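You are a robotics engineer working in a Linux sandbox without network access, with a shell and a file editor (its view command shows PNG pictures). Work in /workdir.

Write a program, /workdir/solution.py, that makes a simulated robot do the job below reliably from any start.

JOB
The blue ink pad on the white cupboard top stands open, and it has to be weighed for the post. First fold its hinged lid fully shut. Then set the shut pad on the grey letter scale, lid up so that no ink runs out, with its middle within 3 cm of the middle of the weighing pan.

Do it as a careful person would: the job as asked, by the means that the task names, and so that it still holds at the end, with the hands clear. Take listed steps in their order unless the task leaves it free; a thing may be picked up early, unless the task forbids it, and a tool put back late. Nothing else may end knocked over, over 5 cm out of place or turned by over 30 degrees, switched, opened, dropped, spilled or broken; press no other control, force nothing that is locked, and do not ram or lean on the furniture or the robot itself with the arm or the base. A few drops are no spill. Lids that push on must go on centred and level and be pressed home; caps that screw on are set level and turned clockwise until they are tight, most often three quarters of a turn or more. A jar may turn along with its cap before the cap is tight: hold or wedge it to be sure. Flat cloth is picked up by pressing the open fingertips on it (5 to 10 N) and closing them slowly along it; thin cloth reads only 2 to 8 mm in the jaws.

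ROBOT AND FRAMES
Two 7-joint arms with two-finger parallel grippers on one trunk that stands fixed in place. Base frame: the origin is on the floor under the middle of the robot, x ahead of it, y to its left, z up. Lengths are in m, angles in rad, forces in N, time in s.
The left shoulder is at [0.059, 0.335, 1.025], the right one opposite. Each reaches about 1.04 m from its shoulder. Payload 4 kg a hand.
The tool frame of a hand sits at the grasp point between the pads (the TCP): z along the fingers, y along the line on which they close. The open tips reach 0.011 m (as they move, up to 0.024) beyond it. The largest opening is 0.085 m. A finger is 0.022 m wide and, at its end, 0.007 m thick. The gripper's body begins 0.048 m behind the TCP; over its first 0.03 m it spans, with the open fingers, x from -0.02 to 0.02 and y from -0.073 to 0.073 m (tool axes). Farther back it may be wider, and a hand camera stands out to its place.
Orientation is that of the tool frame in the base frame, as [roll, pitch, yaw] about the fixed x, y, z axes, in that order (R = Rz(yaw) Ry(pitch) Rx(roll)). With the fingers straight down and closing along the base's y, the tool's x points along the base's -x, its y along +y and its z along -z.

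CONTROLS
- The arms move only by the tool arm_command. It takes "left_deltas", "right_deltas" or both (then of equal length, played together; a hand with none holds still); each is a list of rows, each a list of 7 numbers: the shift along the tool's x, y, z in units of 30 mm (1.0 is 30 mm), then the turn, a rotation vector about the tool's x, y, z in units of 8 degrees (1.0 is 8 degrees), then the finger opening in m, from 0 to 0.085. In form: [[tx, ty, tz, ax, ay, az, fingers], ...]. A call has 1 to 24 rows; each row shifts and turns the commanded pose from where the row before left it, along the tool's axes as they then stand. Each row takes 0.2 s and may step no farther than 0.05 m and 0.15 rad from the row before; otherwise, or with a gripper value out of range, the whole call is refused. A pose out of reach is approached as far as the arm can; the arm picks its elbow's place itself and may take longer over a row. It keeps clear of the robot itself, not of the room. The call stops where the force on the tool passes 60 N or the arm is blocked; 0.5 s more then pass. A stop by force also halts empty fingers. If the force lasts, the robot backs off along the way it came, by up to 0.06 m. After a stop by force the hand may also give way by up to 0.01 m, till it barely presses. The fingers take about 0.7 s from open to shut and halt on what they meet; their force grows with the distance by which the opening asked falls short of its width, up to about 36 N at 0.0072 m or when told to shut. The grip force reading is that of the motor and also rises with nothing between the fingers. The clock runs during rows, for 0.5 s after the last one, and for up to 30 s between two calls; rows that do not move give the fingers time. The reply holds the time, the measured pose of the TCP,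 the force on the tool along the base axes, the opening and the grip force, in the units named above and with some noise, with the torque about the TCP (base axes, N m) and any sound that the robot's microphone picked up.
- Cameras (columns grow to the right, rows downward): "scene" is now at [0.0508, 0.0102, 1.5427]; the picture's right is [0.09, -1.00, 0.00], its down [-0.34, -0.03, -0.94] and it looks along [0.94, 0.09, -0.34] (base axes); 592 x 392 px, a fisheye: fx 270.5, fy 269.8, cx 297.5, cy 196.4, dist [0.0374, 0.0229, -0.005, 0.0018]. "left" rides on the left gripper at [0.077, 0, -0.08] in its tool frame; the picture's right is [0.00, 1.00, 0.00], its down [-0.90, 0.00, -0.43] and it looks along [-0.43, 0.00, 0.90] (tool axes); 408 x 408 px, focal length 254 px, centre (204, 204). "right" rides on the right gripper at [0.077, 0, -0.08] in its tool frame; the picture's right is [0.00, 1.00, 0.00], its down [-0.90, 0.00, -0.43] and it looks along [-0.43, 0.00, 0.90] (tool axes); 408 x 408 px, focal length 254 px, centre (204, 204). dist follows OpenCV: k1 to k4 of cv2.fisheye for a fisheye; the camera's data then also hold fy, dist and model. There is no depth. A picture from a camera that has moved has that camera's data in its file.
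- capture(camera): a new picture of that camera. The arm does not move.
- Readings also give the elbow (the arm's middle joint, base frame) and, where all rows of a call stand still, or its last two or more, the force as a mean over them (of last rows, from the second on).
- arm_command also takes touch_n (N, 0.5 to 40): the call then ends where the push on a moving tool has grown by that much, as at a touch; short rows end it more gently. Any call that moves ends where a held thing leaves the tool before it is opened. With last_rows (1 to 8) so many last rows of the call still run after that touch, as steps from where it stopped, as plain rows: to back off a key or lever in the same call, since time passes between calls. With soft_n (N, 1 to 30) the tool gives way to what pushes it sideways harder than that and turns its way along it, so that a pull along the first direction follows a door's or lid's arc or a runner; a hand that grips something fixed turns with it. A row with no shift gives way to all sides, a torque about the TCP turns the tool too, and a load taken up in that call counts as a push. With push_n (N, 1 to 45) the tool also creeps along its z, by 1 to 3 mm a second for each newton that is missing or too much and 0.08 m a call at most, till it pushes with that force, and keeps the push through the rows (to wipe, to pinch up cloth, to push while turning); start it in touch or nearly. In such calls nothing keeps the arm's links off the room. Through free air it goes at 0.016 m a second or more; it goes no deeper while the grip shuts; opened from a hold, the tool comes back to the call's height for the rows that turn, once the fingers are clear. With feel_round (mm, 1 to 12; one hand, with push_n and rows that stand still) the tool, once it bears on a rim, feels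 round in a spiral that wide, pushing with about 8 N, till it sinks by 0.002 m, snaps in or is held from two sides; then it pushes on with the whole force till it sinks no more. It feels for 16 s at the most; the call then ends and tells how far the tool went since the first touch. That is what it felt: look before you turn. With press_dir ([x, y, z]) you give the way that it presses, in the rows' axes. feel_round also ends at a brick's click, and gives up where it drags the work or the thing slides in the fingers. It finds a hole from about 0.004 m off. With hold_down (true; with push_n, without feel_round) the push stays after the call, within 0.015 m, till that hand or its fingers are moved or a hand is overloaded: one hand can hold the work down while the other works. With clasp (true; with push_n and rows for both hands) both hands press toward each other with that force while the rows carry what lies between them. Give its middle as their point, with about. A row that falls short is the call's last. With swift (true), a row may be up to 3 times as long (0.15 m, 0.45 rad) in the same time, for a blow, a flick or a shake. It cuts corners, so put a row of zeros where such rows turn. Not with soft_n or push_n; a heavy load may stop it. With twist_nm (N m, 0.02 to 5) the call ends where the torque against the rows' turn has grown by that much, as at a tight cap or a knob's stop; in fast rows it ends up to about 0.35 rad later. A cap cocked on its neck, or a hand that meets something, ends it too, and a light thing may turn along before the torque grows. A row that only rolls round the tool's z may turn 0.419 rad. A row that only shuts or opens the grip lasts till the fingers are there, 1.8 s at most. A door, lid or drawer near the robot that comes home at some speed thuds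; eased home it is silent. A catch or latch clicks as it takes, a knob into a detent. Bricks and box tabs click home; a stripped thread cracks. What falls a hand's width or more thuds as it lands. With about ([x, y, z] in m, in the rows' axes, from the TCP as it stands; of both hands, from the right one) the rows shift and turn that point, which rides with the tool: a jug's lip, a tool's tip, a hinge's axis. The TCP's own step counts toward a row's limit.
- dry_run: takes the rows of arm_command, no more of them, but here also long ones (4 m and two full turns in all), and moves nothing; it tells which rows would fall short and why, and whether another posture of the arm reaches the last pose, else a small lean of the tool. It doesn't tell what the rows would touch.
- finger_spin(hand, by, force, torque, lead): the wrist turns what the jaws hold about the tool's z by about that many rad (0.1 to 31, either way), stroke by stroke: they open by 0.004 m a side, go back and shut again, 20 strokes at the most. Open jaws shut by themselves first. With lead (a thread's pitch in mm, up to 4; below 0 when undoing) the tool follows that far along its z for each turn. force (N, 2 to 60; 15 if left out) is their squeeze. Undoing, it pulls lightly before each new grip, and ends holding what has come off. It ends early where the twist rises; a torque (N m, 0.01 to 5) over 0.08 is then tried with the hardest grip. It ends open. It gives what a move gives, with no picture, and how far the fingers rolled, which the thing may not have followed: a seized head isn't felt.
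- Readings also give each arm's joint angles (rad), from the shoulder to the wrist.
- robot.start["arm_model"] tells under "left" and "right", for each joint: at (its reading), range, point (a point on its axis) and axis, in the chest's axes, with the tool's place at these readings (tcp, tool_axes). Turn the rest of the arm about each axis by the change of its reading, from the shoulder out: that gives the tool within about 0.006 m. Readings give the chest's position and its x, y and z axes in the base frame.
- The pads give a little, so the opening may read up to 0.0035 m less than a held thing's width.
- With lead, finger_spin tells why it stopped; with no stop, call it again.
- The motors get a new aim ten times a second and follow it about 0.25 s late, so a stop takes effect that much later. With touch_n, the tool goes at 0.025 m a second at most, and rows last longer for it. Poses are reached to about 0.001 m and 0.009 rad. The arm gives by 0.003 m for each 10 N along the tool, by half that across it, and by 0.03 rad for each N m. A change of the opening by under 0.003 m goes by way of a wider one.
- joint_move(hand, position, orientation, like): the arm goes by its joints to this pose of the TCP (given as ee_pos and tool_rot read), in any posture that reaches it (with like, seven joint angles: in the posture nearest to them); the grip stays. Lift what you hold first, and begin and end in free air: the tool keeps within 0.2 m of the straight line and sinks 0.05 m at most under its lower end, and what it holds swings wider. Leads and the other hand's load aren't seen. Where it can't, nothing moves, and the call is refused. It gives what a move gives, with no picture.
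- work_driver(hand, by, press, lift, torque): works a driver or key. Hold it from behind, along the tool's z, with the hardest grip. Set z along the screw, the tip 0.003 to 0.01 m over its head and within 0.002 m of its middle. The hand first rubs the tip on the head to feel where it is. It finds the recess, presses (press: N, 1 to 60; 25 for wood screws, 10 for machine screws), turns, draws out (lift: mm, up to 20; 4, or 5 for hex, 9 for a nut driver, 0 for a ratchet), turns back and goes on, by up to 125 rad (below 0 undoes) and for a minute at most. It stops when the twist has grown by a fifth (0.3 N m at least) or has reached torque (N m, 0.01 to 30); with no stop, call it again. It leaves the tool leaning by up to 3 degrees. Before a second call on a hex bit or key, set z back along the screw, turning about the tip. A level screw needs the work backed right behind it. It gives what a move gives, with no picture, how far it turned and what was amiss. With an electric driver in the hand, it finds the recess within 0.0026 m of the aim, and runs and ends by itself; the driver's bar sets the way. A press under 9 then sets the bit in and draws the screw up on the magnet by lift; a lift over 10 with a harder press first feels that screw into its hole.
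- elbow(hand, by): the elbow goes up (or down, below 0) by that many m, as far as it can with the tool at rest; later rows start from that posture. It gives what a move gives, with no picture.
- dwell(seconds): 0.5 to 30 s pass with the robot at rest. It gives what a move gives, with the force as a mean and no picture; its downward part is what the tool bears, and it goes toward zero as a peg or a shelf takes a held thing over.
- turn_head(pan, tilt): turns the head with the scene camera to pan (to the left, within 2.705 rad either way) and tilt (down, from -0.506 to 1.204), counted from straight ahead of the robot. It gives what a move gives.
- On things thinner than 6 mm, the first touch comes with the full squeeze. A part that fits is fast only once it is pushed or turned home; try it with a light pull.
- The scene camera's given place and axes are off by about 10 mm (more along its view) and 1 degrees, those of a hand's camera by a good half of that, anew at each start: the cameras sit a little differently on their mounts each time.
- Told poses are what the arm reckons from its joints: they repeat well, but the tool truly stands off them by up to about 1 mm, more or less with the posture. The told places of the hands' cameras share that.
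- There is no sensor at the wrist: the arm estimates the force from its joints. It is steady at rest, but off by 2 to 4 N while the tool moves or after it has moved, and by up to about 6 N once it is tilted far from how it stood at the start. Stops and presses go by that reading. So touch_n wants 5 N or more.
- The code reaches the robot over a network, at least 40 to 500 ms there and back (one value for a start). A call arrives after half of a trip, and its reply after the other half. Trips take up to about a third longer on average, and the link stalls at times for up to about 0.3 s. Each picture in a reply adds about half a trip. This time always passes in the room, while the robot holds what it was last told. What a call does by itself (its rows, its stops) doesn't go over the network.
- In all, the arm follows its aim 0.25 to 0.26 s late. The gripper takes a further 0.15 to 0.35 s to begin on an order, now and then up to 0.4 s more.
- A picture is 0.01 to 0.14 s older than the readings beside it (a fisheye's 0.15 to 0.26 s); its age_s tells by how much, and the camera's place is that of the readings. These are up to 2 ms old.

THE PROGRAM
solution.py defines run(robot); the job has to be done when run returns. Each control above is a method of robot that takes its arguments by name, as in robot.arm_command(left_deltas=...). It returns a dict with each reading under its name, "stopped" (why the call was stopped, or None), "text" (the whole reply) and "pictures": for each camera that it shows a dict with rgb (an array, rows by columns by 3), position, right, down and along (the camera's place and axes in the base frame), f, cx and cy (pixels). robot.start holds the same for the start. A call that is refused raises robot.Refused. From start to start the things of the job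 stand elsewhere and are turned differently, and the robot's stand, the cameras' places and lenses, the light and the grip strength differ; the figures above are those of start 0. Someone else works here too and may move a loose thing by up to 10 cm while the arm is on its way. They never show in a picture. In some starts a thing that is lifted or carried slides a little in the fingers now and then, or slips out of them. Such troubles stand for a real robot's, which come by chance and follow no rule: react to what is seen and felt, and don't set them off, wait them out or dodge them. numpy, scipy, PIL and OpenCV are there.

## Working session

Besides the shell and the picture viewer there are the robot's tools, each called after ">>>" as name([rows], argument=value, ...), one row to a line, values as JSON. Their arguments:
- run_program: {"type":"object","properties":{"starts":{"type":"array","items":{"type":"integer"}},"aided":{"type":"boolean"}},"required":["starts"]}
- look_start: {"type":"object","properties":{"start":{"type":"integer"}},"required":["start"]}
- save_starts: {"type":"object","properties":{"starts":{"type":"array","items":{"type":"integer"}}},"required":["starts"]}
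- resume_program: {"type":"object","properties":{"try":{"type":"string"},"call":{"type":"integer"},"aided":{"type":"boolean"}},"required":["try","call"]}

Start 0 reads:
clock: 0.0
left_ee_pos: [0.5065, 0.1974, 1.0448]
left_tool_rot: [-3.142, 0.0, -3.14]
left_contact_force: [0.0, 0.0, 0.0]
left_torque: [0.0, 0.0, 0.0]
left_gripper_width: 0.0853
left_finger_force: 0.1
left_joint angles: [-0.211, 0.506, -0.829, 1.36, 0.368, 1.433, 2.536]
left_elbow: [0.2538, 0.3788, 1.3948]
right_ee_pos: [0.4234, -0.1796, 1.0882]
right_tool_rot: [-3.141, 0.0, -3.141]
right_contact_force: [0.0, 0.0, 0.0]
right_torque: [0.0, 0.0, 0.0]
right_gripper_width: 0.0853
right_finger_force: 0.0
right_joint angles: [-0.209, 0.281, -0.803, 1.484, 0.202, 1.463, 2.546]
right_elbow: [0.1682, -0.3602, 1.4302]
chest position: [0.0001, 0.0, 1.0247]
chest axes: [[1.0, 0.0, 0.0], [0.0, 1.0, 0.0], [0.0, 0.0, 1.0]]
head pan, tilt: [0.094, 0.346]
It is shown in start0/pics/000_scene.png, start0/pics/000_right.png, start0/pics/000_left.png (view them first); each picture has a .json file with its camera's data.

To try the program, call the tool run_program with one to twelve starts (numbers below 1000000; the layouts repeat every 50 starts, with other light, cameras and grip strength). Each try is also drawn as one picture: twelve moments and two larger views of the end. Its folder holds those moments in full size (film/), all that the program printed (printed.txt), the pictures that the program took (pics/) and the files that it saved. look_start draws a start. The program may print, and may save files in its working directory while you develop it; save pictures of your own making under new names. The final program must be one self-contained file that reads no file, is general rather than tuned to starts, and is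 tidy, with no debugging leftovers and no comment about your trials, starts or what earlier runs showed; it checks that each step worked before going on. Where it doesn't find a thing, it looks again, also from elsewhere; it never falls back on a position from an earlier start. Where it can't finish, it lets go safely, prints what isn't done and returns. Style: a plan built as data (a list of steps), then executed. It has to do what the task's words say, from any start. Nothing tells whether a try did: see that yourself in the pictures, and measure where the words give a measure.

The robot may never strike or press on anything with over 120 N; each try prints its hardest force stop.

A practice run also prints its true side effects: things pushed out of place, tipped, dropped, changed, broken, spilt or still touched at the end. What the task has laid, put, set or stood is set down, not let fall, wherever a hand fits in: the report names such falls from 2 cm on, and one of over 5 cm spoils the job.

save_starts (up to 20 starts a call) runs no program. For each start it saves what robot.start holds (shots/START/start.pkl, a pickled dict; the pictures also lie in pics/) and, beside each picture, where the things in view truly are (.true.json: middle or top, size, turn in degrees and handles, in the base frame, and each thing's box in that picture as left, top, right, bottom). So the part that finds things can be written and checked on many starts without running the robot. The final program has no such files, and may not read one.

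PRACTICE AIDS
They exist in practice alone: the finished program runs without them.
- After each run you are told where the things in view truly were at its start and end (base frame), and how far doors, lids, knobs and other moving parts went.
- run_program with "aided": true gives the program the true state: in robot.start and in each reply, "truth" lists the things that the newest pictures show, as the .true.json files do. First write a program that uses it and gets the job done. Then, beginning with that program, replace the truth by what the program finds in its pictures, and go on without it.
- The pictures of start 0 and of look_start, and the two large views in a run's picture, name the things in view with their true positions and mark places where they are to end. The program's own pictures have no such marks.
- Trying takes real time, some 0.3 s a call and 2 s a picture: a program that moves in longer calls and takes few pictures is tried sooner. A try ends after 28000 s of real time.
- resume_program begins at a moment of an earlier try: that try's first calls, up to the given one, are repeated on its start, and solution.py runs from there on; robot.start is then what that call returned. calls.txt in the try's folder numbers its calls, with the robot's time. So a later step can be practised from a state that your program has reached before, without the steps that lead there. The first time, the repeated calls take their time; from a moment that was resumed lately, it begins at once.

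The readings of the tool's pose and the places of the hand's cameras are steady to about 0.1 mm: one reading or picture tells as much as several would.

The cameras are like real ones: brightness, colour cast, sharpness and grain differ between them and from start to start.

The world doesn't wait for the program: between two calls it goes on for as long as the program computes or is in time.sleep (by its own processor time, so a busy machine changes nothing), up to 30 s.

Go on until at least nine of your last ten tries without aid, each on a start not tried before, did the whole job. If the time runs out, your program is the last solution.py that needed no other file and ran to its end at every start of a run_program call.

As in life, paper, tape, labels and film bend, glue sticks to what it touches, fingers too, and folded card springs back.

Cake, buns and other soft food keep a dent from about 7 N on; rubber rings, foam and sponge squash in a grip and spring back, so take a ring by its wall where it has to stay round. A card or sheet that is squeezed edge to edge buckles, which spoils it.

```bash
cd /workdir && ls -laR . | head -50 && cat start0/pics/*.json && nproc && free -g && python3 -c "import cv2, numpy, scipy; print(cv2.__version__, numpy.__version__, scipy.__version__)"; python3 --version
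```

```text
.:
total 16
drwxr-xr-x  4 agent agent 4096 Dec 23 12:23 .
drwxr-xr-x 22 root  root  4096 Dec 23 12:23 ..
drwxr-xr-x  2 agent agent 4096 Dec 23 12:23 pics
drwxr-xr-x  3 agent agent 4096 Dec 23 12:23 start0

./pics:
total 8
drwxr-xr-x 2 agent agent 4096 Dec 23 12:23 .
drwxr-xr-x 4 agent agent 4096 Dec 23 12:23 ..

./start0:
total 12
drwxr-xr-x 3 agent agent 4096 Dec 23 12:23 .
drwxr-xr-x 4 agent agent 4096 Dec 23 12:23 ..
drwxr-xr-x 2 agent agent 4096 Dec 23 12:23 pics

./start0/pics:
total 624
drwxr-xr-x 2 agent agent   4096 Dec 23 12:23 .
drwxr-xr-x 3 agent agent   4096 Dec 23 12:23 ..
-rw-r--r-- 1 agent agent    194 Jan  1  1970 000_left.json
-rw-r--r-- 1 agent agent 176579 Jan  1  1970 000_left.png
-rw-r--r-- 1 agent agent    196 Jan  1  1970 000_right.json
-rw-r--r-- 1 agent agent 191739 Jan  1  1970 000_right.png
-rw-r--r-- 1 agent agent    271 Jan  1  1970 000_scene.json
-rw-r--r-- 1 agent agent 244348 Jan  1  1970 000_scene.png
{"position": [0.4296, 0.197, 1.1248], "right": [-0.0015, 1.0, -0.0003], "down": [0.9031, 0.0015, 0.4295], "along": [0.4295, 0.0003, -0.9031], "f": 254.2, "cx": 204.0, "cy": 204.0, "age_s": 0.13}{"position": [0.3466, -0.1798, 1.1682], "right": [0.0004, 1.0, -0.001], "down": [0.9029, 0.0002, 0.4297], "along": [0.4297, -0.0011, -0.9029], "f": 254.2, "cx": 204.0, "cy": 204.0, "age_s": 0.113}{"position": [0.0508, 0.0102, 1.5427], "right": [0.0949, -0.9955, 0.0], "down": [-0.337, -0.0321, -0.941], "along": [0.9367, 0.0893, -0.3385], "f": 270.5, "cx": 297.5, "cy": 196.4, "fy": 269.8, "dist": [0.0374, 0.0229, -0.005, 0.0018], "model": "fisheye", "age_s": 0.189}2
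               total        used        free      shared  buff/cache   available
Mem:               3           0           3           0           0           3
Swap:              0           0           0
4.12.0 2.3.5 1.16.1
Python 3.13.15
```

View /workdir/start0/pics/000_scene.png

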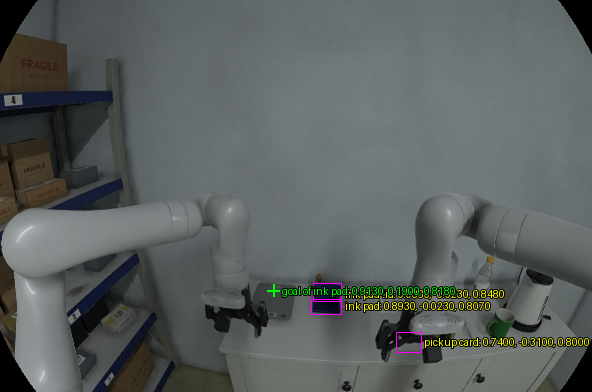

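View /workdir/start0/pics/000_left.png

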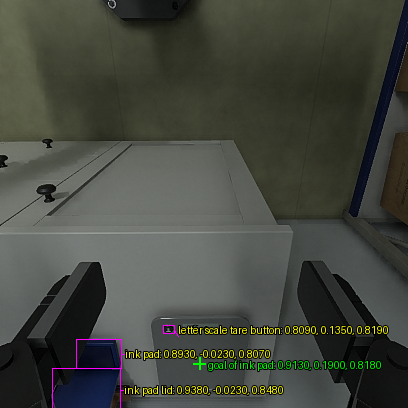

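View /workdir/start0/pics/000_right.png

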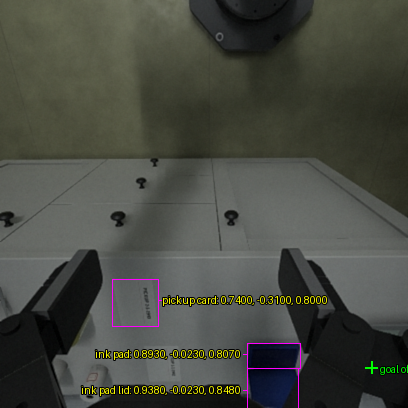

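>>> save_starts(starts=[0,1,2,3,4,5,6,7,8,9,10,11,12,13,14,15,16,17,18,19])

```text
shots/0: start.pkl, pics/000_scene.true.json, pics/000_right.true.json, pics/000_left.true.json
shots/1: start.pkl, pics/000_scene.true.json, pics/000_right.true.json, pics/000_left.true.json
shots/2: start.pkl, pics/000_scene.true.json, pics/000_right.true.json, pics/000_left.true.json
shots/3: start.pkl, pics/000_scene.true.json, pics/000_right.true.json, pics/000_left.true.json
shots/4: start.pkl, pics/000_scene.true.json, pics/000_right.true.json, pics/000_left.true.json
shots/5: start.pkl, pics/000_scene.true.json, pics/000_right.true.json, pics/000_left.true.json
shots/6: start.pkl, pics/000_scene.true.json, pics/000_right.true.json, pics/000_left.true.json
shots/7: start.pkl, pics/000_scene.true.json, pics/000_right.true.json, pics/000_left.true.json
shots/8: start.pkl, pics/000_scene.true.json, pics/000_right.true.json, pics/000_left.true.json
shots/9: start.pkl, pics/000_scene.true.json, pics/000_right.true.json, pics/000_left.true.json
shots/10: start.pkl, pics/000_scene.true.json, pics/000_right.true.json, pics/000_left.true.json
shots/11: start.pkl, pics/000_scene.true.json, pics/000_right.true.json, pics/000_left.true.json
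shots/12: start.pkl, pics/000_scene.true.json, pics/000_right.true.json, pics/000_left.true.json
shots/13: start.pkl, pics/000_scene.true.json, pics/000_right.true.json, pics/000_left.true.json
shots/14: start.pkl, pics/000_scene.true.json, pics/000_right.true.json, pics/000_left.true.json
shots/15: start.pkl, pics/000_scene.true.json, pics/000_right.true.json, pics/000_left.true.json
shots/16: start.pkl, pics/000_scene.true.json, pics/000_right.true.json, pics/000_left.true.json
shots/17: start.pkl, pics/000_scene.true.json, pics/000_right.true.json, pics/000_left.true.json
shots/18: start.pkl, pics/000_scene.true.json, pics/000_right.true.json, pics/000_left.true.json
shots/19: start.pkl, pics/000_scene.true.json, pics/000_right.true.json, pics/000_left.true.json
```

>>> look_start(start=1)

```text
clock: 0.0
left_ee_pos: [0.4271, 0.1701, 1.109]
left_tool_rot: [3.142, 0.0, -3.141]
left_contact_force: [0.0, 0.0, 0.0]
left_torque: [0.0, 0.0, 0.0]
left_gripper_width: 0.0852
left_finger_force: 0.1
left_joint angles: [-0.049, 0.258, -0.614, 1.405, 0.148, 1.524, 2.585]
left_elbow: [0.164, 0.3418, 1.432]
right_ee_pos: [0.4247, -0.177, 1.0882]
right_tool_rot: [3.141, 0.0, -3.141]
right_contact_force: [0.0, 0.0, 0.0]
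right_torque: [0.0, 0.0, 0.0]
right_gripper_width: 0.0852
right_finger_force: 0.0
right_joint angles: [-0.272, 0.314, -0.918, 1.475, 0.25, 1.473, 2.494]
right_elbow: [0.178, -0.371, 1.427]
chest position: [0.0001, -0.0, 1.0247]
chest axes: [[1.0, 0.0, 0.0], [0.0, 1.0, 0.0], [0.0, 0.0, 1.0]]
head pan, tilt: [-0.288, 0.59]
pictures: runs/002_start1/pics/000_scene.png, runs/002_start1/pics/000_right.png, runs/002_start1/pics/000_left.png
```

```bash
cd /workdir && cat shots/0/pics/000_scene.true.json; echo; cat shots/1/pics/000_scene.true.json; echo; ls shots/0/pics; python3 -c "
import pickle
d=pickle.load(open('shots/0/start.pkl','rb'))
for k,v in d.items():
    if k=='pictures':
        for c,p in v.items(): print(c,{a:(b if a!='rgb' else b.shape) for a,b in p.items()})
    else: print(k,repr(v))
"
```

```text
{"time_s": 0.0, "things": [{"name": "ink pad lid", "centre": [0.938, -0.023, 0.848], "handles": [[0.941, -0.023, 0.886]], "moves": "turns", "axis": [0.0, 1.0, 0.0], "pivot": [0.93, -0.023, 0.811], "now": 95.1, "shut_open": [0.0, 170.0], "box": [313, 283, 341, 301]}, {"name": "ink pad", "centre": [0.893, -0.023, 0.807], "size": [0.11, 0.072, 0.014], "yaw": -90.0, "tilt": 0, "foot_top_z": [0.8, 0.814], "box": [311, 299, 341, 314]}, {"name": "letter scale pan", "top": [0.913, 0.19, 0.818], "size": [0.146, 0.14], "yaw": -90.0}, {"name": "letter scale tare button", "centre": [0.809, 0.135, 0.819], "handles": [[0.809, 0.135, 0.821]], "moves": "slides", "axis": [0.0, 0.0, -1.0], "now": -0.0, "shut_open": [0.0, 0.002]}, {"name": "pickup card", "centre": [0.74, -0.31, 0.8], "size": [0.127, 0.076, 0.0], "yaw": 0.0, "tilt": 0, "foot_top_z": [0.8, 0.8], "box": [396, 332, 421, 352]}]}
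{"time_s": 0.0, "things": [{"name": "ink pad lid", "centre": [0.839, -0.058, 0.848], "handles": [[0.842, -0.058, 0.886]], "moves": "turns", "axis": [0.0, 1.0, 0.0], "pivot": [0.831, -0.058, 0.811], "now": 95.1, "shut_open": [0.0, 170.0], "box": [230, 218, 261, 240]}, {"name": "ink pad", "centre": [0.794, -0.058, 0.807], "size": [0.11, 0.072, 0.014], "yaw": -90.0, "tilt": 0, "foot_top_z": [0.8, 0.814], "box": [234, 235, 265, 255]}, {"name": "letter scale pan", "top": [0.806, 0.153, 0.818], "size": [0.146, 0.14], "yaw": -90.0}, {"name": "letter scale tare button", "centre": [0.702, 0.098, 0.819], "handles": [[0.702, 0.098, 0.821]], "moves": "slides", "axis": [0.0, 0.0, -1.0], "now": -0.0, "shut_open": [0.0, 0.002]}, {"name": "pickup card", "centre": [0.74, -0.31, 0.8], "size": [0.127, 0.076, 0.0], "yaw": 0.0, "tilt": 0, "foot_top_z": [0.8, 0.8], "box": [308, 242, 327, 257]}]}
000_left.json
000_left.png
000_left.true.json
000_right.json
000_right.png
000_right.true.json
000_scene.json
000_scene.png
000_scene.true.json
stopped None
text 'clock: 0.0\nleft_ee_pos: [0.5065, 0.1974, 1.0448]\nleft_tool_rot: [-3.142, 0.0, -3.14]\nleft_contact_force: [0.0, 0.0, 0.0]\nleft_torque: [0.0, 0.0, 0.0]\nleft_gripper_width: 0.0853\nleft_finger_force: 0.1\nleft_joint angles: [-0.211, 0.506, -0.829, 1.36, 0.368, 1.433, 2.536]\nleft_elbow: [0.2538, 0.3788, 1.3948]\nright_ee_pos: [0.4234, -0.1796, 1.0882]\nright_tool_rot: [-3.141, 0.0, -3.141]\nright_contact_force: [0.0, 0.0, 0.0]\nright_torque: [0.0, 0.0, 0.0]\nright_gripper_width: 0.0853\nright_finger_force: 0.0\nright_joint angles: [-0.209, 0.281, -0.803, 1.484, 0.202, 1.463, 2.546]\nright_elbow: [0.1682, -0.3602, 1.4302]\nchest position: [0.0001, 0.0, 1.0247]\nchest axes: [[1.0, 0.0, 0.0], [0.0, 1.0, 0.0], [0.0, 0.0, 1.0]]\nhead pan, tilt: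 [0.094, 0.346]'
clock 0.0
left_ee_pos [0.5065, 0.1974, 1.0448]
left_tool_rot [-3.142, 0.0, -3.14]
left_contact_force [0.0, 0.0, 0.0]
left_torque [0.0, 0.0, 0.0]
left_gripper_width 0.0853
left_finger_force 0.1
left_joint angles [-0.211, 0.506, -0.829, 1.36, 0.368, 1.433, 2.536]
left_elbow [0.2538, 0.3788, 1.3948]
right_ee_pos [0.4234, -0.1796, 1.0882]
right_tool_rot [-3.141, 0.0, -3.141]
right_contact_force [0.0, 0.0, 0.0]
right_torque [0.0, 0.0, 0.0]
right_gripper_width 0.0853
right_finger_force 0.0
right_joint angles [-0.209, 0.281, -0.803, 1.484, 0.202, 1.463, 2.546]
right_elbow [0.1682, -0.3602, 1.4302]
chest position [0.0001, 0.0, 1.0247]
chest axes [[1.0, 0.0, 0.0], [0.0, 1.0, 0.0], [0.0, 0.0, 1.0]]
head pan, tilt [0.094, 0.346]
scene {'position': array([0.0508, 0.0102, 1.5427]), 'right': array([ 0.0949, -0.9955,  0.    ]), 'down': array([-0.337 , -0.0321, -0.941 ]), 'along': array([ 0.9367,  0.0893, -0.3385]), 'f': 270.5, 'cx': 297.5, 'cy': 196.4, 'fy': 269.8, 'dist': array([ 0.0374,  0.0229, -0.005 ,  0.0018]), 'model': 'fisheye', 'age_s': 0.189, 'rgb': (392, 592, 3)}
right {'position': array([ 0.3466, -0.1798,  1.1682]), 'right': array([ 4.e-04,  1.e+00, -1.e-03]), 'down': array([9.029e-01, 2.000e-04, 4.297e-01]), 'along': array([ 0.4297, -0.0011, -0.9029]), 'f': 254.2, 'cx': 204.0, 'cy': 204.0, 'age_s': 0.113, 'rgb': (408, 408, 3)}
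left {'position': array([0.4296, 0.197 , 1.1248]), 'right': array([-1.5e-03,  1.0e+00, -3.0e-04]), 'down': array([0.9031, 0.0015, 0.4295]), 'along': array([ 4.295e-01,  3.000e-04, -9.031e-01]), 'f': 254.2, 'cx': 204.0, 'cy': 204.0, 'age_s': 0.13, 'rgb': (408, 408, 3)}
arm_model {'left': {'at': [-0.21171, 0.50562, -0.82868, 1.36048, 0.36879, 1.43361, 2.53666], 'range': [[-3.05433, 3.05433], [-2.19911, 2.19911], [-3.05433, 3.05433], [0.03491, 2.53073], [-3.05433, 3.05433], [-2.04204, 2.04204], [-3.05433, 3.05433]], 'point': [[0.06, 0.33, -0.1284], [0.0589, 0.3353, 0.0], [0.1572, 0.3629, 0.1841], [0.2537, 0.3792, 0.3704], [0.4206, 0.2571, 0.344], [0.5069, 0.1974, 0.3295], [0.5067, 0.1973, 0.162]], 'axis': [[0.0, 0.0, -1.0], [-0.2102, 0.9777, 0.0], [0.4735, 0.1018, 0.8749], [0.4883, 0.7963, -0.357], [0.8157, -0.5619, -0.1374], [0.5673, 0.8235, 0.0001], [-0.0004, 0.0004, -1.0]], 'slides': [False, False, False, False, False, False, False], 'tcp': [0.5066, 0.1974, 0.02], 'tool_axes': [[-1.0, -0.0018, 0.0004], [-0.0018, 1.0, 0.0004], [-0.0004, 0.0004, -1.0]]}, 'right': {'at': [-0.20944, 0.28065, -0.8032, 1.48405, 0.20211, 1.46224, 2.54574], 'range': [[-3.05433, 3.05433], [-2.19911, 2.19911], [-3.05433, 3.05433], [0.03491, 2.53073], [-3.05433, 3.05433], [-2.04204, 2.04204], [-3.05433, 3.05433]], 'point': [[0.06, -0.33, -0.1284], [0.0589, -0.3353, 0.0], [0.1146, -0.3536, 0.2021], [0.1682, -0.3605, 0.4056], [0.3363, -0.2389, 0.3842], [0.4233, -0.1797, 0.3728], [0.4232, -0.1796, 0.2053]], 'axis': [[0.0, 0.0, 1.0], [0.208, 0.9781, 0.0], [-0.2709, 0.0576, -0.9609], [-0.5319, 0.823, 0.1993], [-0.8228, -0.5579, 0.1084], [-0.5613, 0.8276, -0.0002], [-0.0001, 0.0001, 1.0]], 'slides': [False, False, False, False, False, False, False], 'tcp': [0.4233, -0.1796, 0.0633], 'tool_axes': [[-1.0,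 0.0, -0.0001], [0.0, 1.0, -0.0001], [0.0001, -0.0001, -1.0]]}}
```

View /workdir/runs/002_start1/pics/000_scene.png

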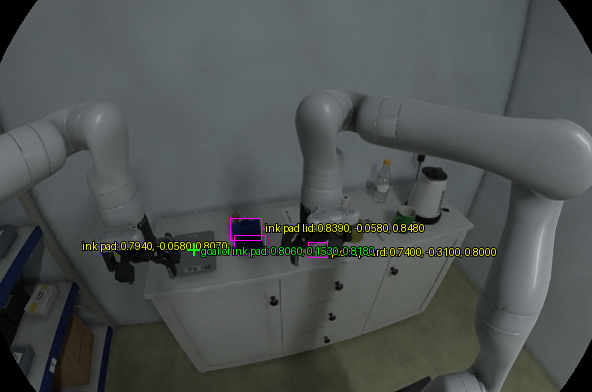

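>>> save_starts(starts=[20,21,22,23,24,25,26,27,28,29,30,31,32,33,34,35,36,37,38,39])

```text
shots/20: start.pkl, pics/000_scene.true.json, pics/000_right.true.json, pics/000_left.true.json
shots/21: start.pkl, pics/000_scene.true.json, pics/000_right.true.json, pics/000_left.true.json
shots/22: start.pkl, pics/000_scene.true.json, pics/000_right.true.json, pics/000_left.true.json
shots/23: start.pkl, pics/000_scene.true.json, pics/000_right.true.json, pics/000_left.true.json
shots/24: start.pkl, pics/000_scene.true.json, pics/000_right.true.json, pics/000_left.true.json
shots/25: start.pkl, pics/000_scene.true.json, pics/000_right.true.json, pics/000_left.true.json
shots/26: start.pkl, pics/000_scene.true.json, pics/000_right.true.json, pics/000_left.true.json
shots/27: start.pkl, pics/000_scene.true.json, pics/000_right.true.json, pics/000_left.true.json
shots/28: start.pkl, pics/000_scene.true.json, pics/000_right.true.json, pics/000_left.true.json
shots/29: start.pkl, pics/000_scene.true.json, pics/000_right.true.json, pics/000_left.true.json
shots/30: start.pkl, pics/000_scene.true.json, pics/000_right.true.json, pics/000_left.true.json
shots/31: start.pkl, pics/000_scene.true.json, pics/000_right.true.json, pics/000_left.true.json
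shots/32: start.pkl, pics/000_scene.true.json, pics/000_right.true.json, pics/000_left.true.json
shots/33: start.pkl, pics/000_scene.true.json, pics/000_right.true.json, pics/000_left.true.json
shots/34: start.pkl, pics/000_scene.true.json, pics/000_right.true.json, pics/000_left.true.json
shots/35: start.pkl, pics/000_scene.true.json, pics/000_right.true.json, pics/000_left.true.json
shots/36: start.pkl, pics/000_scene.true.json, pics/000_right.true.json, pics/000_left.true.json
shots/37: start.pkl, pics/000_scene.true.json, pics/000_right.true.json, pics/000_left.true.json
shots/38: start.pkl, pics/000_scene.true.json, pics/000_right.true.json, pics/000_left.true.json
shots/39: start.pkl, pics/000_scene.true.json, pics/000_right.true.json, pics/000_left.true.json
```

```bash
cd /workdir && cat > tab.py <<'E'
import json,glob,pickle,sys
for s in sorted(int(p.split('/')[1]) for p in glob.glob('shots/*')):
    th={}
    for c in ['scene','left','right']:
        for t in json.load(open(f'shots/{s}/pics/000_{c}.true.json'))['things']: th[t['name']]=t
    d=pickle.load(open(f'shots/{s}/start.pkl','rb'))
    g=lambda n,k: th.get(n,{}).get(k)
    print(s,'pad',g('ink pad','centre'),g('ink pad','size'),g('ink pad','yaw'),'lid',g('ink pad lid','now'),g('ink pad lid','axis'),'pan',g('letter scale pan','top'),g('letter scale pan','size'),g('letter scale pan','yaw'),'tare',g('letter scale tare button','centre'),'card',g('pickup card','centre'),[n for n in th if n not in('ink pad','ink pad lid','letter scale pan','letter scale tare button','pickup card')], d['chest position'], d['head pan, tilt'])
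E
python3 tab.py
```

```text
0 pad [0.893, -0.023, 0.807] [0.11, 0.072, 0.014] -90.0 lid 95.1 [0.0, 1.0, 0.0] pan [0.913, 0.19, 0.818] [0.146, 0.14] -90.0 tare [0.809, 0.135, 0.819] card [0.74, -0.31, 0.8] [] [0.0001, 0.0, 1.0247] [0.094, 0.346]
1 pad [0.794, -0.058, 0.807] [0.11, 0.072, 0.014] -90.0 lid 95.1 [0.0, 1.0, 0.0] pan [0.806, 0.153, 0.818] [0.146, 0.14] -90.0 tare [0.702, 0.098, 0.819] card [0.74, -0.31, 0.8] [] [0.0001, -0.0, 1.0247] [-0.288, 0.59]
2 pad [0.736, -0.154, 0.807] [0.11, 0.072, 0.014] -90.0 lid 95.1 [0.0, 1.0, 0.0] pan [0.756, 0.073, 0.818] [0.146, 0.14] -90.0 tare [0.652, 0.018, 0.819] card [0.69, -0.36, 0.8] ['new tape roll', 'letter scale'] [0.0002, 0.0001, 1.0249] [-0.506, 1.117]
3 pad [0.842, -0.035, 0.807] [0.11, 0.072, 0.014] -90.0 lid 95.1 [0.0, 1.0, 0.0] pan [0.942, 0.19, 0.818] [0.146, 0.14] -90.0 tare [0.838, 0.135, 0.819] card None [] [-0.0001, 0.0001, 1.0248] [0.398, 0.309]
4 pad [0.626, -0.162, 0.807] [0.11, 0.072, 0.014] -90.0 lid 95.1 [0.0, 1.0, 0.0] pan [0.791, 0.19, 0.818] [0.146, 0.14] -90.0 tare [0.687, 0.135, 0.819] card [0.69, -0.31, 0.8] ['letter scale'] [-0.0001, 0.0001, 1.0247] [-0.035, 1.037]
5 pad [0.734, 0.011, 0.807] [0.11, 0.072, 0.014] -90.0 lid 95.1 [0.0, 1.0, 0.0] pan [0.806, 0.216, 0.818] [0.146, 0.14] -90.0 tare [0.702, 0.161, 0.819] card None ['letter scale'] [-0.0, 0.0001, 1.0249] [-0.061, 0.564]
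6 pad [0.73, -0.17, 0.807] [0.11, 0.072, 0.014] -90.0 lid 95.1 [0.0, 1.0, 0.0] pan [0.923, 0.09, 0.818] [0.146, 0.14] -90.0 tare [0.819, 0.035, 0.819] card None ['letter scale'] [-0.0, -0.0, 1.0248] [0.347, 0.937]
7 pad [0.823, -0.138, 0.807] [0.11, 0.072, 0.014] -90.0 lid 95.1 [0.0, 1.0, 0.0] pan [0.806, 0.044, 0.818] [0.146, 0.14] -90.0 tare [0.702, -0.011, 0.819] card [0.74, -0.36, 0.8] [] [0.0001, -0.0, 1.0248] [0.23, 0.377]
8 pad [0.877, -0.237, 0.807] [0.11, 0.072, 0.014] -90.0 lid 95.1 [0.0, 1.0, 0.0] pan [0.903, 0.14, 0.818] [0.146, 0.14] -90.0 tare [0.799, 0.085, 0.819] card [0.79, -0.36, 0.8] ['new tape roll', 'teaspoon', 'letter scale', 'mug'] [-0.0001, -0.0001, 1.0248] [0.372, 1.028]
9 pad [0.618, -0.284, 0.807] [0.11, 0.072, 0.014] -90.0 lid 95.1 [0.0, 1.0, 0.0] pan [0.756, -0.004, 0.818] [0.146, 0.14] -90.0 tare [0.652, -0.059, 0.819] card [0.69, -0.41, 0.8] ['letter scale', 'new tape roll'] [-0.0, 0.0001, 1.0248] [-0.274, 1.093]
10 pad [0.817, -0.058, 0.807] [0.11, 0.072, 0.014] -90.0 lid 95.1 [0.0, 1.0, 0.0] pan [0.806, 0.095, 0.818] [0.146, 0.14] -90.0 tare [0.702, 0.04, 0.819] card [0.74, -0.36, 0.8] ['new tape roll'] [-0.0002, 0.0001, 1.0248] [-0.093, 0.415]
11 pad [0.644, -0.201, 0.807] [0.11, 0.072, 0.014] -90.0 lid 95.1 [0.0, 1.0, 0.0] pan [0.756, 0.001, 0.818] [0.146, 0.14] -90.0 tare [0.652, -0.054, 0.819] card [0.69, -0.41, 0.8] ['new tape roll', 'teaspoon', 'mug', 'letter scale', 'red-edged seal sticker'] [0.0001, -0.0, 1.0249] [0.168, 0.737]
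12 pad [0.837, -0.114, 0.807] [0.11, 0.072, 0.014] -90.0 lid 95.1 [0.0, 1.0, 0.0] pan [0.855, 0.19, 0.818] [0.146, 0.14] -90.0 tare [0.751, 0.135, 0.819] card None [] [-0.0001, -0.0, 1.025] [-0.134, 0.836]
13 pad [0.736, -0.225, 0.807] [0.11, 0.072, 0.014] -90.0 lid 95.1 [0.0, 1.0, 0.0] pan [0.756, 0.052, 0.818] [0.146, 0.14] -90.0 tare [0.652, -0.003, 0.819] card [0.69, -0.36, 0.8] ['letter scale', 'new tape roll'] [-0.0001, -0.0, 1.0247] [0.168, 0.773]
14 pad [0.686, -0.16, 0.807] [0.11, 0.072, 0.014] -90.0 lid 95.1 [0.0, 1.0, 0.0] pan [0.756, 0.189, 0.818] [0.146, 0.14] -90.0 tare [0.652, 0.134, 0.819] card [0.69, -0.36, 0.8] ['new tape roll', 'letter scale'] [-0.0001, 0.0001, 1.0247] [0.176, 0.827]
15 pad [0.742, -0.158, 0.807] [0.11, 0.072, 0.014] -90.0 lid 95.1 [0.0, 1.0, 0.0] pan [0.806, 0.049, 0.818] [0.146, 0.14] -90.0 tare [0.702, -0.006, 0.819] card [0.74, -0.36, 0.8] ['letter scale', 'new tape roll'] [-0.0, 0.0, 1.0248] [0.408, 0.749]
16 pad [0.878, -0.205, 0.807] [0.11, 0.072, 0.014] -90.0 lid 95.1 [0.0, 1.0, 0.0] pan [0.756, 0.08, 0.818] [0.146, 0.14] -90.0 tare [0.652, 0.025, 0.819] card [0.69, -0.36, 0.8] ['letter scale', 'new tape roll', 'teaspoon', 'rubber stamp'] [0.0001, 0.0, 1.0249] [0.4, 0.658]
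17 pad [0.874, -0.192, 0.807] [0.11, 0.072, 0.014] -90.0 lid 95.1 [0.0, 1.0, 0.0] pan [0.771, 0.14, 0.818] [0.146, 0.14] -90.0 tare [0.667, 0.085, 0.819] card None ['letter scale'] [-0.0, 0.0, 1.0248] [-0.332, 1.091]
18 pad [0.745, -0.089, 0.807] [0.11, 0.072, 0.014] -90.0 lid 95.1 [0.0, 1.0, 0.0] pan [0.806, 0.214, 0.818] [0.146, 0.14] -90.0 tare [0.702, 0.159, 0.819] card None ['letter scale'] [-0.0001, 0.0, 1.0247] [-0.248, 0.728]
19 pad [0.687, -0.084, 0.807] [0.11, 0.072, 0.014] -90.0 lid 95.1 [0.0, 1.0, 0.0] pan [0.756, 0.092, 0.818] [0.146, 0.14] -90.0 tare [0.652, 0.037, 0.819] card [0.69, -0.36, 0.8] ['letter scale'] [-0.0001, -0.0001, 1.0248] [-0.457, 1.201]
20 pad [0.766, -0.106, 0.807] [0.11, 0.072, 0.014] -90.0 lid 95.1 [0.0, 1.0, 0.0] pan [0.72, 0.19, 0.818] [0.146, 0.14] -90.0 tare [0.616, 0.135, 0.819] card [0.78, -0.27, 0.8] ['new tape roll', 'red-edged seal sticker', 'teaspoon', 'letter scale', 'full paper roll', 'top supply cupboard drawer'] [0.0001, -0.0, 1.0247] [0.239, 0.88]
21 pad [0.893, -0.032, 0.807] [0.11, 0.072, 0.014] -90.0 lid 95.1 [0.0, 1.0, 0.0] pan [0.882, 0.19, 0.818] [0.146, 0.14] -90.0 tare None card [0.74, -0.31, 0.8] [] [-0.0001, 0.0, 1.025] [0.183, 0.997]
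22 pad [0.757, -0.001, 0.807] [0.11, 0.072, 0.014] -90.0 lid 95.1 [0.0, 1.0, 0.0] pan [0.945, 0.14, 0.818] [0.146, 0.14] -90.0 tare [0.841, 0.085, 0.819] card None [] [-0.0001, 0.0, 1.0249] [0.396, 0.757]
23 pad [0.79, -0.268, 0.807] [0.11, 0.072, 0.014] -90.0 lid 95.1 [0.0, 1.0, 0.0] pan [0.756, 0.129, 0.818] [0.146, 0.14] -90.0 tare [0.652, 0.074, 0.819] card [0.69, -0.41, 0.8] ['letter scale', 'new tape roll'] [0.0, -0.0, 1.0248] [0.115, 0.723]
24 pad [0.833, -0.031, 0.807] [0.11, 0.072, 0.014] -90.0 lid 95.1 [0.0, 1.0, 0.0] pan [0.806, 0.218, 0.818] [0.146, 0.14] -90.0 tare [0.702, 0.163, 0.819] card None [] [0.0, 0.0001, 1.0248] [0.002, 1.073]
25 pad [0.678, -0.252, 0.807] [0.11, 0.072, 0.014] -90.0 lid 95.1 [0.0, 1.0, 0.0] pan [0.842, 0.09, 0.818] [0.146, 0.14] -90.0 tare [0.738, 0.035, 0.819] card [0.88, -0.37, 0.8] ['new tape roll', 'teaspoon', 'red-edged seal sticker'] [0.0, 0.0, 1.0249] [0.353, 1.098]
26 pad [0.79, -0.101, 0.807] [0.11, 0.072, 0.014] -90.0 lid 95.1 [0.0, 1.0, 0.0] pan [0.982, 0.14, 0.818] [0.146, 0.14] -90.0 tare [0.878, 0.085, 0.819] card [0.79, -0.36, 0.8] [] [-0.0001, -0.0002, 1.0248] [-0.346, 0.904]
27 pad [0.822, -0.115, 0.807] [0.11, 0.072, 0.014] -90.0 lid 95.1 [0.0, 1.0, 0.0] pan [0.806, 0.22, 0.818] [0.146, 0.14] -90.0 tare [0.702, 0.165, 0.819] card None ['letter scale'] [0.0, 0.0002, 1.0248] [-0.131, 0.307]
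28 pad [0.723, -0.17, 0.807] [0.11, 0.072, 0.014] -90.0 lid 95.1 [0.0, 1.0, 0.0] pan [0.857, 0.14, 0.818] [0.146, 0.14] -90.0 tare [0.753, 0.085, 0.819] card None ['letter scale'] [-0.0, -0.0001, 1.0248] [0.314, 1.143]
29 pad [0.764, -0.158, 0.807] [0.11, 0.072, 0.014] -90.0 lid 95.1 [0.0, 1.0, 0.0] pan [0.9, 0.19, 0.818] [0.146, 0.14] -90.0 tare [0.796, 0.135, 0.819] card [0.74, -0.31, 0.8] [] [-0.0, -0.0001, 1.0249] [0.314, 0.614]
30 pad [0.828, -0.177, 0.807] [0.11, 0.072, 0.014] -90.0 lid 95.1 [0.0, 1.0, 0.0] pan [0.806, 0.012, 0.818] [0.146, 0.14] -90.0 tare [0.702, -0.043, 0.819] card [0.74, -0.41, 0.8] ['letter scale'] [0.0, 0.0, 1.0248] [-0.367, 0.332]
31 pad [0.899, -0.12, 0.807] [0.11, 0.072, 0.014] -90.0 lid 95.1 [0.0, 1.0, 0.0] pan [0.824, 0.19, 0.818] [0.146, 0.14] -90.0 tare [0.72, 0.135, 0.819] card [0.79, -0.31, 0.8] ['letter scale'] [0.0, 0.0002, 1.0248] [0.307, 0.625]
32 pad [0.624, 0.035, 0.807] [0.11, 0.072, 0.014] -90.0 lid 95.1 [0.0, 1.0, 0.0] pan [0.878, 0.14, 0.818] [0.146, 0.14] -90.0 tare None card [0.69, -0.36, 0.8] [] [0.0001, 0.0, 1.0249] [0.468, 0.702]
33 pad [0.888, -0.118, 0.807] [0.11, 0.072, 0.014] -90.0 lid 95.1 [0.0, 1.0, 0.0] pan [0.873, 0.14, 0.818] [0.146, 0.14] -90.0 tare [0.769, 0.085, 0.819] card [0.74, -0.36, 0.8] ['new tape roll', 'letter scale'] [0.0001, -0.0, 1.0247] [0.084, 0.723]
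34 pad [0.683, -0.121, 0.807] [0.11, 0.072, 0.014] -90.0 lid 95.1 [0.0, 1.0, 0.0] pan [0.806, 0.113, 0.818] [0.146, 0.14] -90.0 tare [0.702, 0.058, 0.819] card [0.74, -0.31, 0.8] ['new tape roll', 'letter scale'] [-0.0, -0.0002, 1.0247] [0.468, 0.775]
35 pad [0.83, -0.248, 0.807] [0.11, 0.072, 0.014] -90.0 lid 95.1 [0.0, 1.0, 0.0] pan [0.856, -0.001, 0.818] [0.146, 0.14] -90.0 tare [0.752, -0.056, 0.819] card [0.79, -0.41, 0.8] [] [0.0, -0.0001, 1.0247] [0.086, 1.033]
36 pad [0.942, -0.107, 0.807] [0.11, 0.072, 0.014] -90.0 lid 95.1 [0.0, 1.0, 0.0] pan [0.915, 0.19, 0.818] [0.146, 0.14] -90.0 tare None card [0.74, -0.31, 0.8] ['new tape roll'] [-0.0, 0.0001, 1.0249] [0.461, 0.937]
37 pad [0.844, -0.211, 0.807] [0.11, 0.072, 0.014] -90.0 lid 95.1 [0.0, 1.0, 0.0] pan [0.806, 0.005, 0.818] [0.146, 0.14] -90.0 tare [0.702, -0.05, 0.819] card [0.74, -0.41, 0.8] [] [0.0001, -0.0001, 1.0248] [-0.134, 0.545]
38 pad [0.804, -0.134, 0.807] [0.11, 0.072, 0.014] -90.0 lid 95.1 [0.0, 1.0, 0.0] pan [0.856, 0.071, 0.818] [0.146, 0.14] -90.0 tare [0.752, 0.016, 0.819] card None [] [0.0001, -0.0001, 1.0248] [0.255, 0.684]
39 pad [0.852, -0.089, 0.807] [0.11, 0.072, 0.014] -90.0 lid 95.1 [0.0, 1.0, 0.0] pan [0.906, 0.14, 0.818] [0.146, 0.14] -90.0 tare None card None [] [0.0001, -0.0001, 1.0251] [-0.094, 0.276]
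```

```bash
cd /workdir && cat shots/11/pics/000_scene.true.json; echo; cat shots/20/pics/000_scene.true.json; echo;  cat shots/16/pics/000_scene.true.json; cat > mont.py <<'E'
import sys,pickle,numpy as np,cv2
out=sys.argv[1]; ss=[int(a) for a in sys.argv[2:]]
ims=[]
for s in ss:
    d=pickle.load(open(f'shots/{s}/start.pkl','rb'))
    im=d['pictures']['scene']['rgb'][:,:,::-1].copy()
    cv2.putText(im,str(s),(40,40),0,1,(0,255,255),2)
    ims.append(im)
rows=[np.hstack(ims[i:i+3]) for i in range(0,len(ims),3)]
cv2.imwrite(out,np.vstack(rows))
E
python3 mont.py pics/m1.png 2 4 8 9 11 16 20 25 32
```

```text
{"time_s": 0.0, "things": [{"name": "ink pad lid", "centre": [0.689, -0.201, 0.848], "handles": [[0.692, -0.201, 0.886]], "moves": "turns", "axis": [0.0, 1.0, 0.0], "pivot": [0.681, -0.201, 0.811], "now": 95.1, "shut_open": [0.0, 170.0], "box": [376, 211, 412, 232]}, {"name": "ink pad", "centre": [0.644, -0.201, 0.807], "size": [0.11, 0.072, 0.014], "yaw": -90.0, "tilt": 0, "foot_top_z": [0.8, 0.814], "box": [376, 228, 409, 251]}, {"name": "letter scale pan", "top": [0.756, 0.001, 0.818], "size": [0.146, 0.14], "yaw": -90.0}, {"name": "pickup card", "centre": [0.69, -0.41, 0.8], "size": [0.127, 0.076, 0.0], "yaw": 0.0, "tilt": 0, "foot_top_z": [0.8, 0.8], "box": [431, 221, 458, 250]}, {"name": "new tape roll", "centre": [0.708, -0.56, 0.824], "size": [0.108, 0.108, 0.048], "yaw": 0.0, "tilt": 0, "foot_top_z": [0.8, 0.848], "box": [465, 215, 497, 247]}, {"name": "letter scale tare button", "centre": [0.652, -0.054, 0.819], "handles": [[0.652, -0.054, 0.821]], "moves": "slides", "axis": [0.0, 0.0, -1.0], "now": -0.0, "shut_open": [0.0, 0.002]}, {"name": "teaspoon", "centre": [0.698, -0.665, 0.807], "size": [0.14, 0.029, 0.014], "yaw": 3.0, "tilt": 0, "foot_top_z": [0.8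, 0.814], "handles": [[0.679, -0.666, 0.807]], "box": [493, 222, 510, 254]}, {"name": "mug", "centre": [0.668, -0.77, 0.847], "size": [0.116, 0.078, 0.095], "yaw": 100.0, "tilt": 0, "foot_top_z": [0.8, 0.895], "handles": [[0.659, -0.717, 0.855]], "box": [519, 220, 549, 254]}, {"name": "letter scale", "centre": [0.738, 0.001, 0.809], "size": [0.17, 0.22, 0.018], "yaw": -90.0, "tilt": 0, "foot_top_z": [0.8, 0.818], "box": [310, 190, 359, 238]}, {"name": "red-edged seal sticker", "centre": [0.879, -0.522, 0.828], "size": [0.023, 0.018, 0.004], "yaw": -82.0, "tilt": 90, "foot_top_z": [0.819, 0.837]}]}
{"time_s": 0.0, "things": [{"name": "ink pad lid", "centre": [0.811, -0.106, 0.848], "handles": [[0.814, -0.106, 0.886]], "moves": "turns", "axis": [0.0, 1.0, 0.0], "pivot": [0.803, -0.106, 0.811], "now": 95.1, "shut_open": [0.0, 170.0], "box": [369, 146, 403, 168]}, {"name": "ink pad", "centre": [0.766, -0.106, 0.807], "size": [0.11, 0.072, 0.014], "yaw": -90.0, "tilt": 0, "foot_top_z": [0.8, 0.814], "box": [367, 163, 398, 183]}, {"name": "letter scale pan", "top": [0.72, 0.19, 0.818], "size": [0.146, 0.14], "yaw": -90.0}, {"name": "pickup card", "centre": [0.59, -0.31, 0.8], "size": [0.127, 0.076, 0.0], "yaw": 0.0, "tilt": 0, "foot_top_z": [0.8, 0.8], "box": [426, 206, 451, 242]}, {"name": "new tape roll", "centre": [0.608, -0.46, 0.824], "size": [0.108, 0.108, 0.048], "yaw": 0.0, "tilt": 0, "foot_top_z": [0.8, 0.848], "box": [463, 208, 497, 241]}, {"name": "letter scale tare button", "centre": [0.616, 0.135, 0.819], "handles": [[0.616, 0.135, 0.821]], "moves": "slides", "axis": [0.0, 0.0, -1.0], "now": -0.0, "shut_open": [0.0, 0.002]}, {"name": "pickup card", "centre": [0.78, -0.27, 0.8], "size": [0.127, 0.076, 0.0], "yaw": 0.0, "tilt": 0, "foot_top_z": [0.8, 0.8], "box": [414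, 168, 435, 194]}, {"name": "red-edged seal sticker", "centre": [0.779, -0.422, 0.828], "size": [0.023, 0.018, 0.004], "yaw": -82.0, "tilt": 90, "foot_top_z": [0.819, 0.837]}, {"name": "teaspoon", "centre": [0.598, -0.565, 0.807], "size": [0.14, 0.029, 0.014], "yaw": 3.0, "tilt": 0, "foot_top_z": [0.8, 0.814], "handles": [[0.579, -0.566, 0.807]], "box": [495, 216, 509, 252]}, {"name": "letter scale", "centre": [0.702, 0.19, 0.809], "size": [0.17, 0.22, 0.018], "yaw": -90.0, "tilt": 0, "foot_top_z": [0.8, 0.818], "box": [269, 149, 328, 195]}, {"name": "full paper roll", "centre": [0.798, -0.42, 0.828], "size": [0.041, 0.041, 0.057], "yaw": -90.0, "tilt": 0, "foot_top_z": [0.8, 0.857]}, {"name": "top supply cupboard drawer", "centre": [0.622, -0.37, 0.63], "handles": [[0.466, -0.37, 0.66]], "moves": "slides", "axis": [-1.0, 0.0, 0.0], "now": 0.0, "shut_open": [0.0, 0.308], "box": [370, 238, 510, 302]}]}
{"time_s": 0.0, "things": [{"name": "ink pad lid", "centre": [0.923, -0.205, 0.848], "handles": [[0.926, -0.205, 0.886]], "moves": "turns", "axis": [0.0, 1.0, 0.0], "pivot": [0.915, -0.205, 0.811], "now": 95.1, "shut_open": [0.0, 170.0], "box": [421, 203, 452, 226]}, {"name": "ink pad", "centre": [0.878, -0.205, 0.807], "size": [0.11, 0.072, 0.014], "yaw": -90.0, "tilt": 0, "foot_top_z": [0.8, 0.814], "box": [418, 219, 446, 241]}, {"name": "letter scale pan", "top": [0.756, 0.08, 0.818], "size": [0.146, 0.14], "yaw": -90.0}, {"name": "letter scale tare button", "centre": [0.652, 0.025, 0.819], "handles": [[0.652, 0.025, 0.821]], "moves": "slides", "axis": [0.0, 0.0, -1.0], "now": -0.0, "shut_open": [0.0, 0.002]}, {"name": "letter scale", "centre": [0.738, 0.08, 0.809], "size": [0.17, 0.22, 0.018], "yaw": -90.0, "tilt": 0, "foot_top_z": [0.8, 0.818], "box": [328, 211, 384, 260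]}, {"name": "pickup card", "centre": [0.69, -0.36, 0.8], "size": [0.127, 0.076, 0.0], "yaw": 0.0, "tilt": 0, "foot_top_z": [0.8, 0.8], "box": [456, 258, 483, 297]}, {"name": "new tape roll", "centre": [0.708, -0.51, 0.824], "size": [0.108, 0.108, 0.048], "yaw": 0.0, "tilt": 0, "foot_top_z": [0.8, 0.848], "box": [489, 259, 526, 298]}, {"name": "teaspoon", "centre": [0.698, -0.615, 0.807], "size": [0.14, 0.029, 0.014], "yaw": 3.0, "tilt": 0, "foot_top_z": [0.8, 0.814], "handles": [[0.679, -0.616, 0.807]], "box": [519, 272, 538, 309]}, {"name": "rubber stamp", "centre": [0.858, -0.1, 0.839], "size": [0.062, 0.032, 0.078], "yaw": -90.0, "tilt": 0, "foot_top_z": [0.8, 0.878], "handles": [[0.858, -0.1, 0.861]], "box": [399, 210, 416, 230]}]}
```

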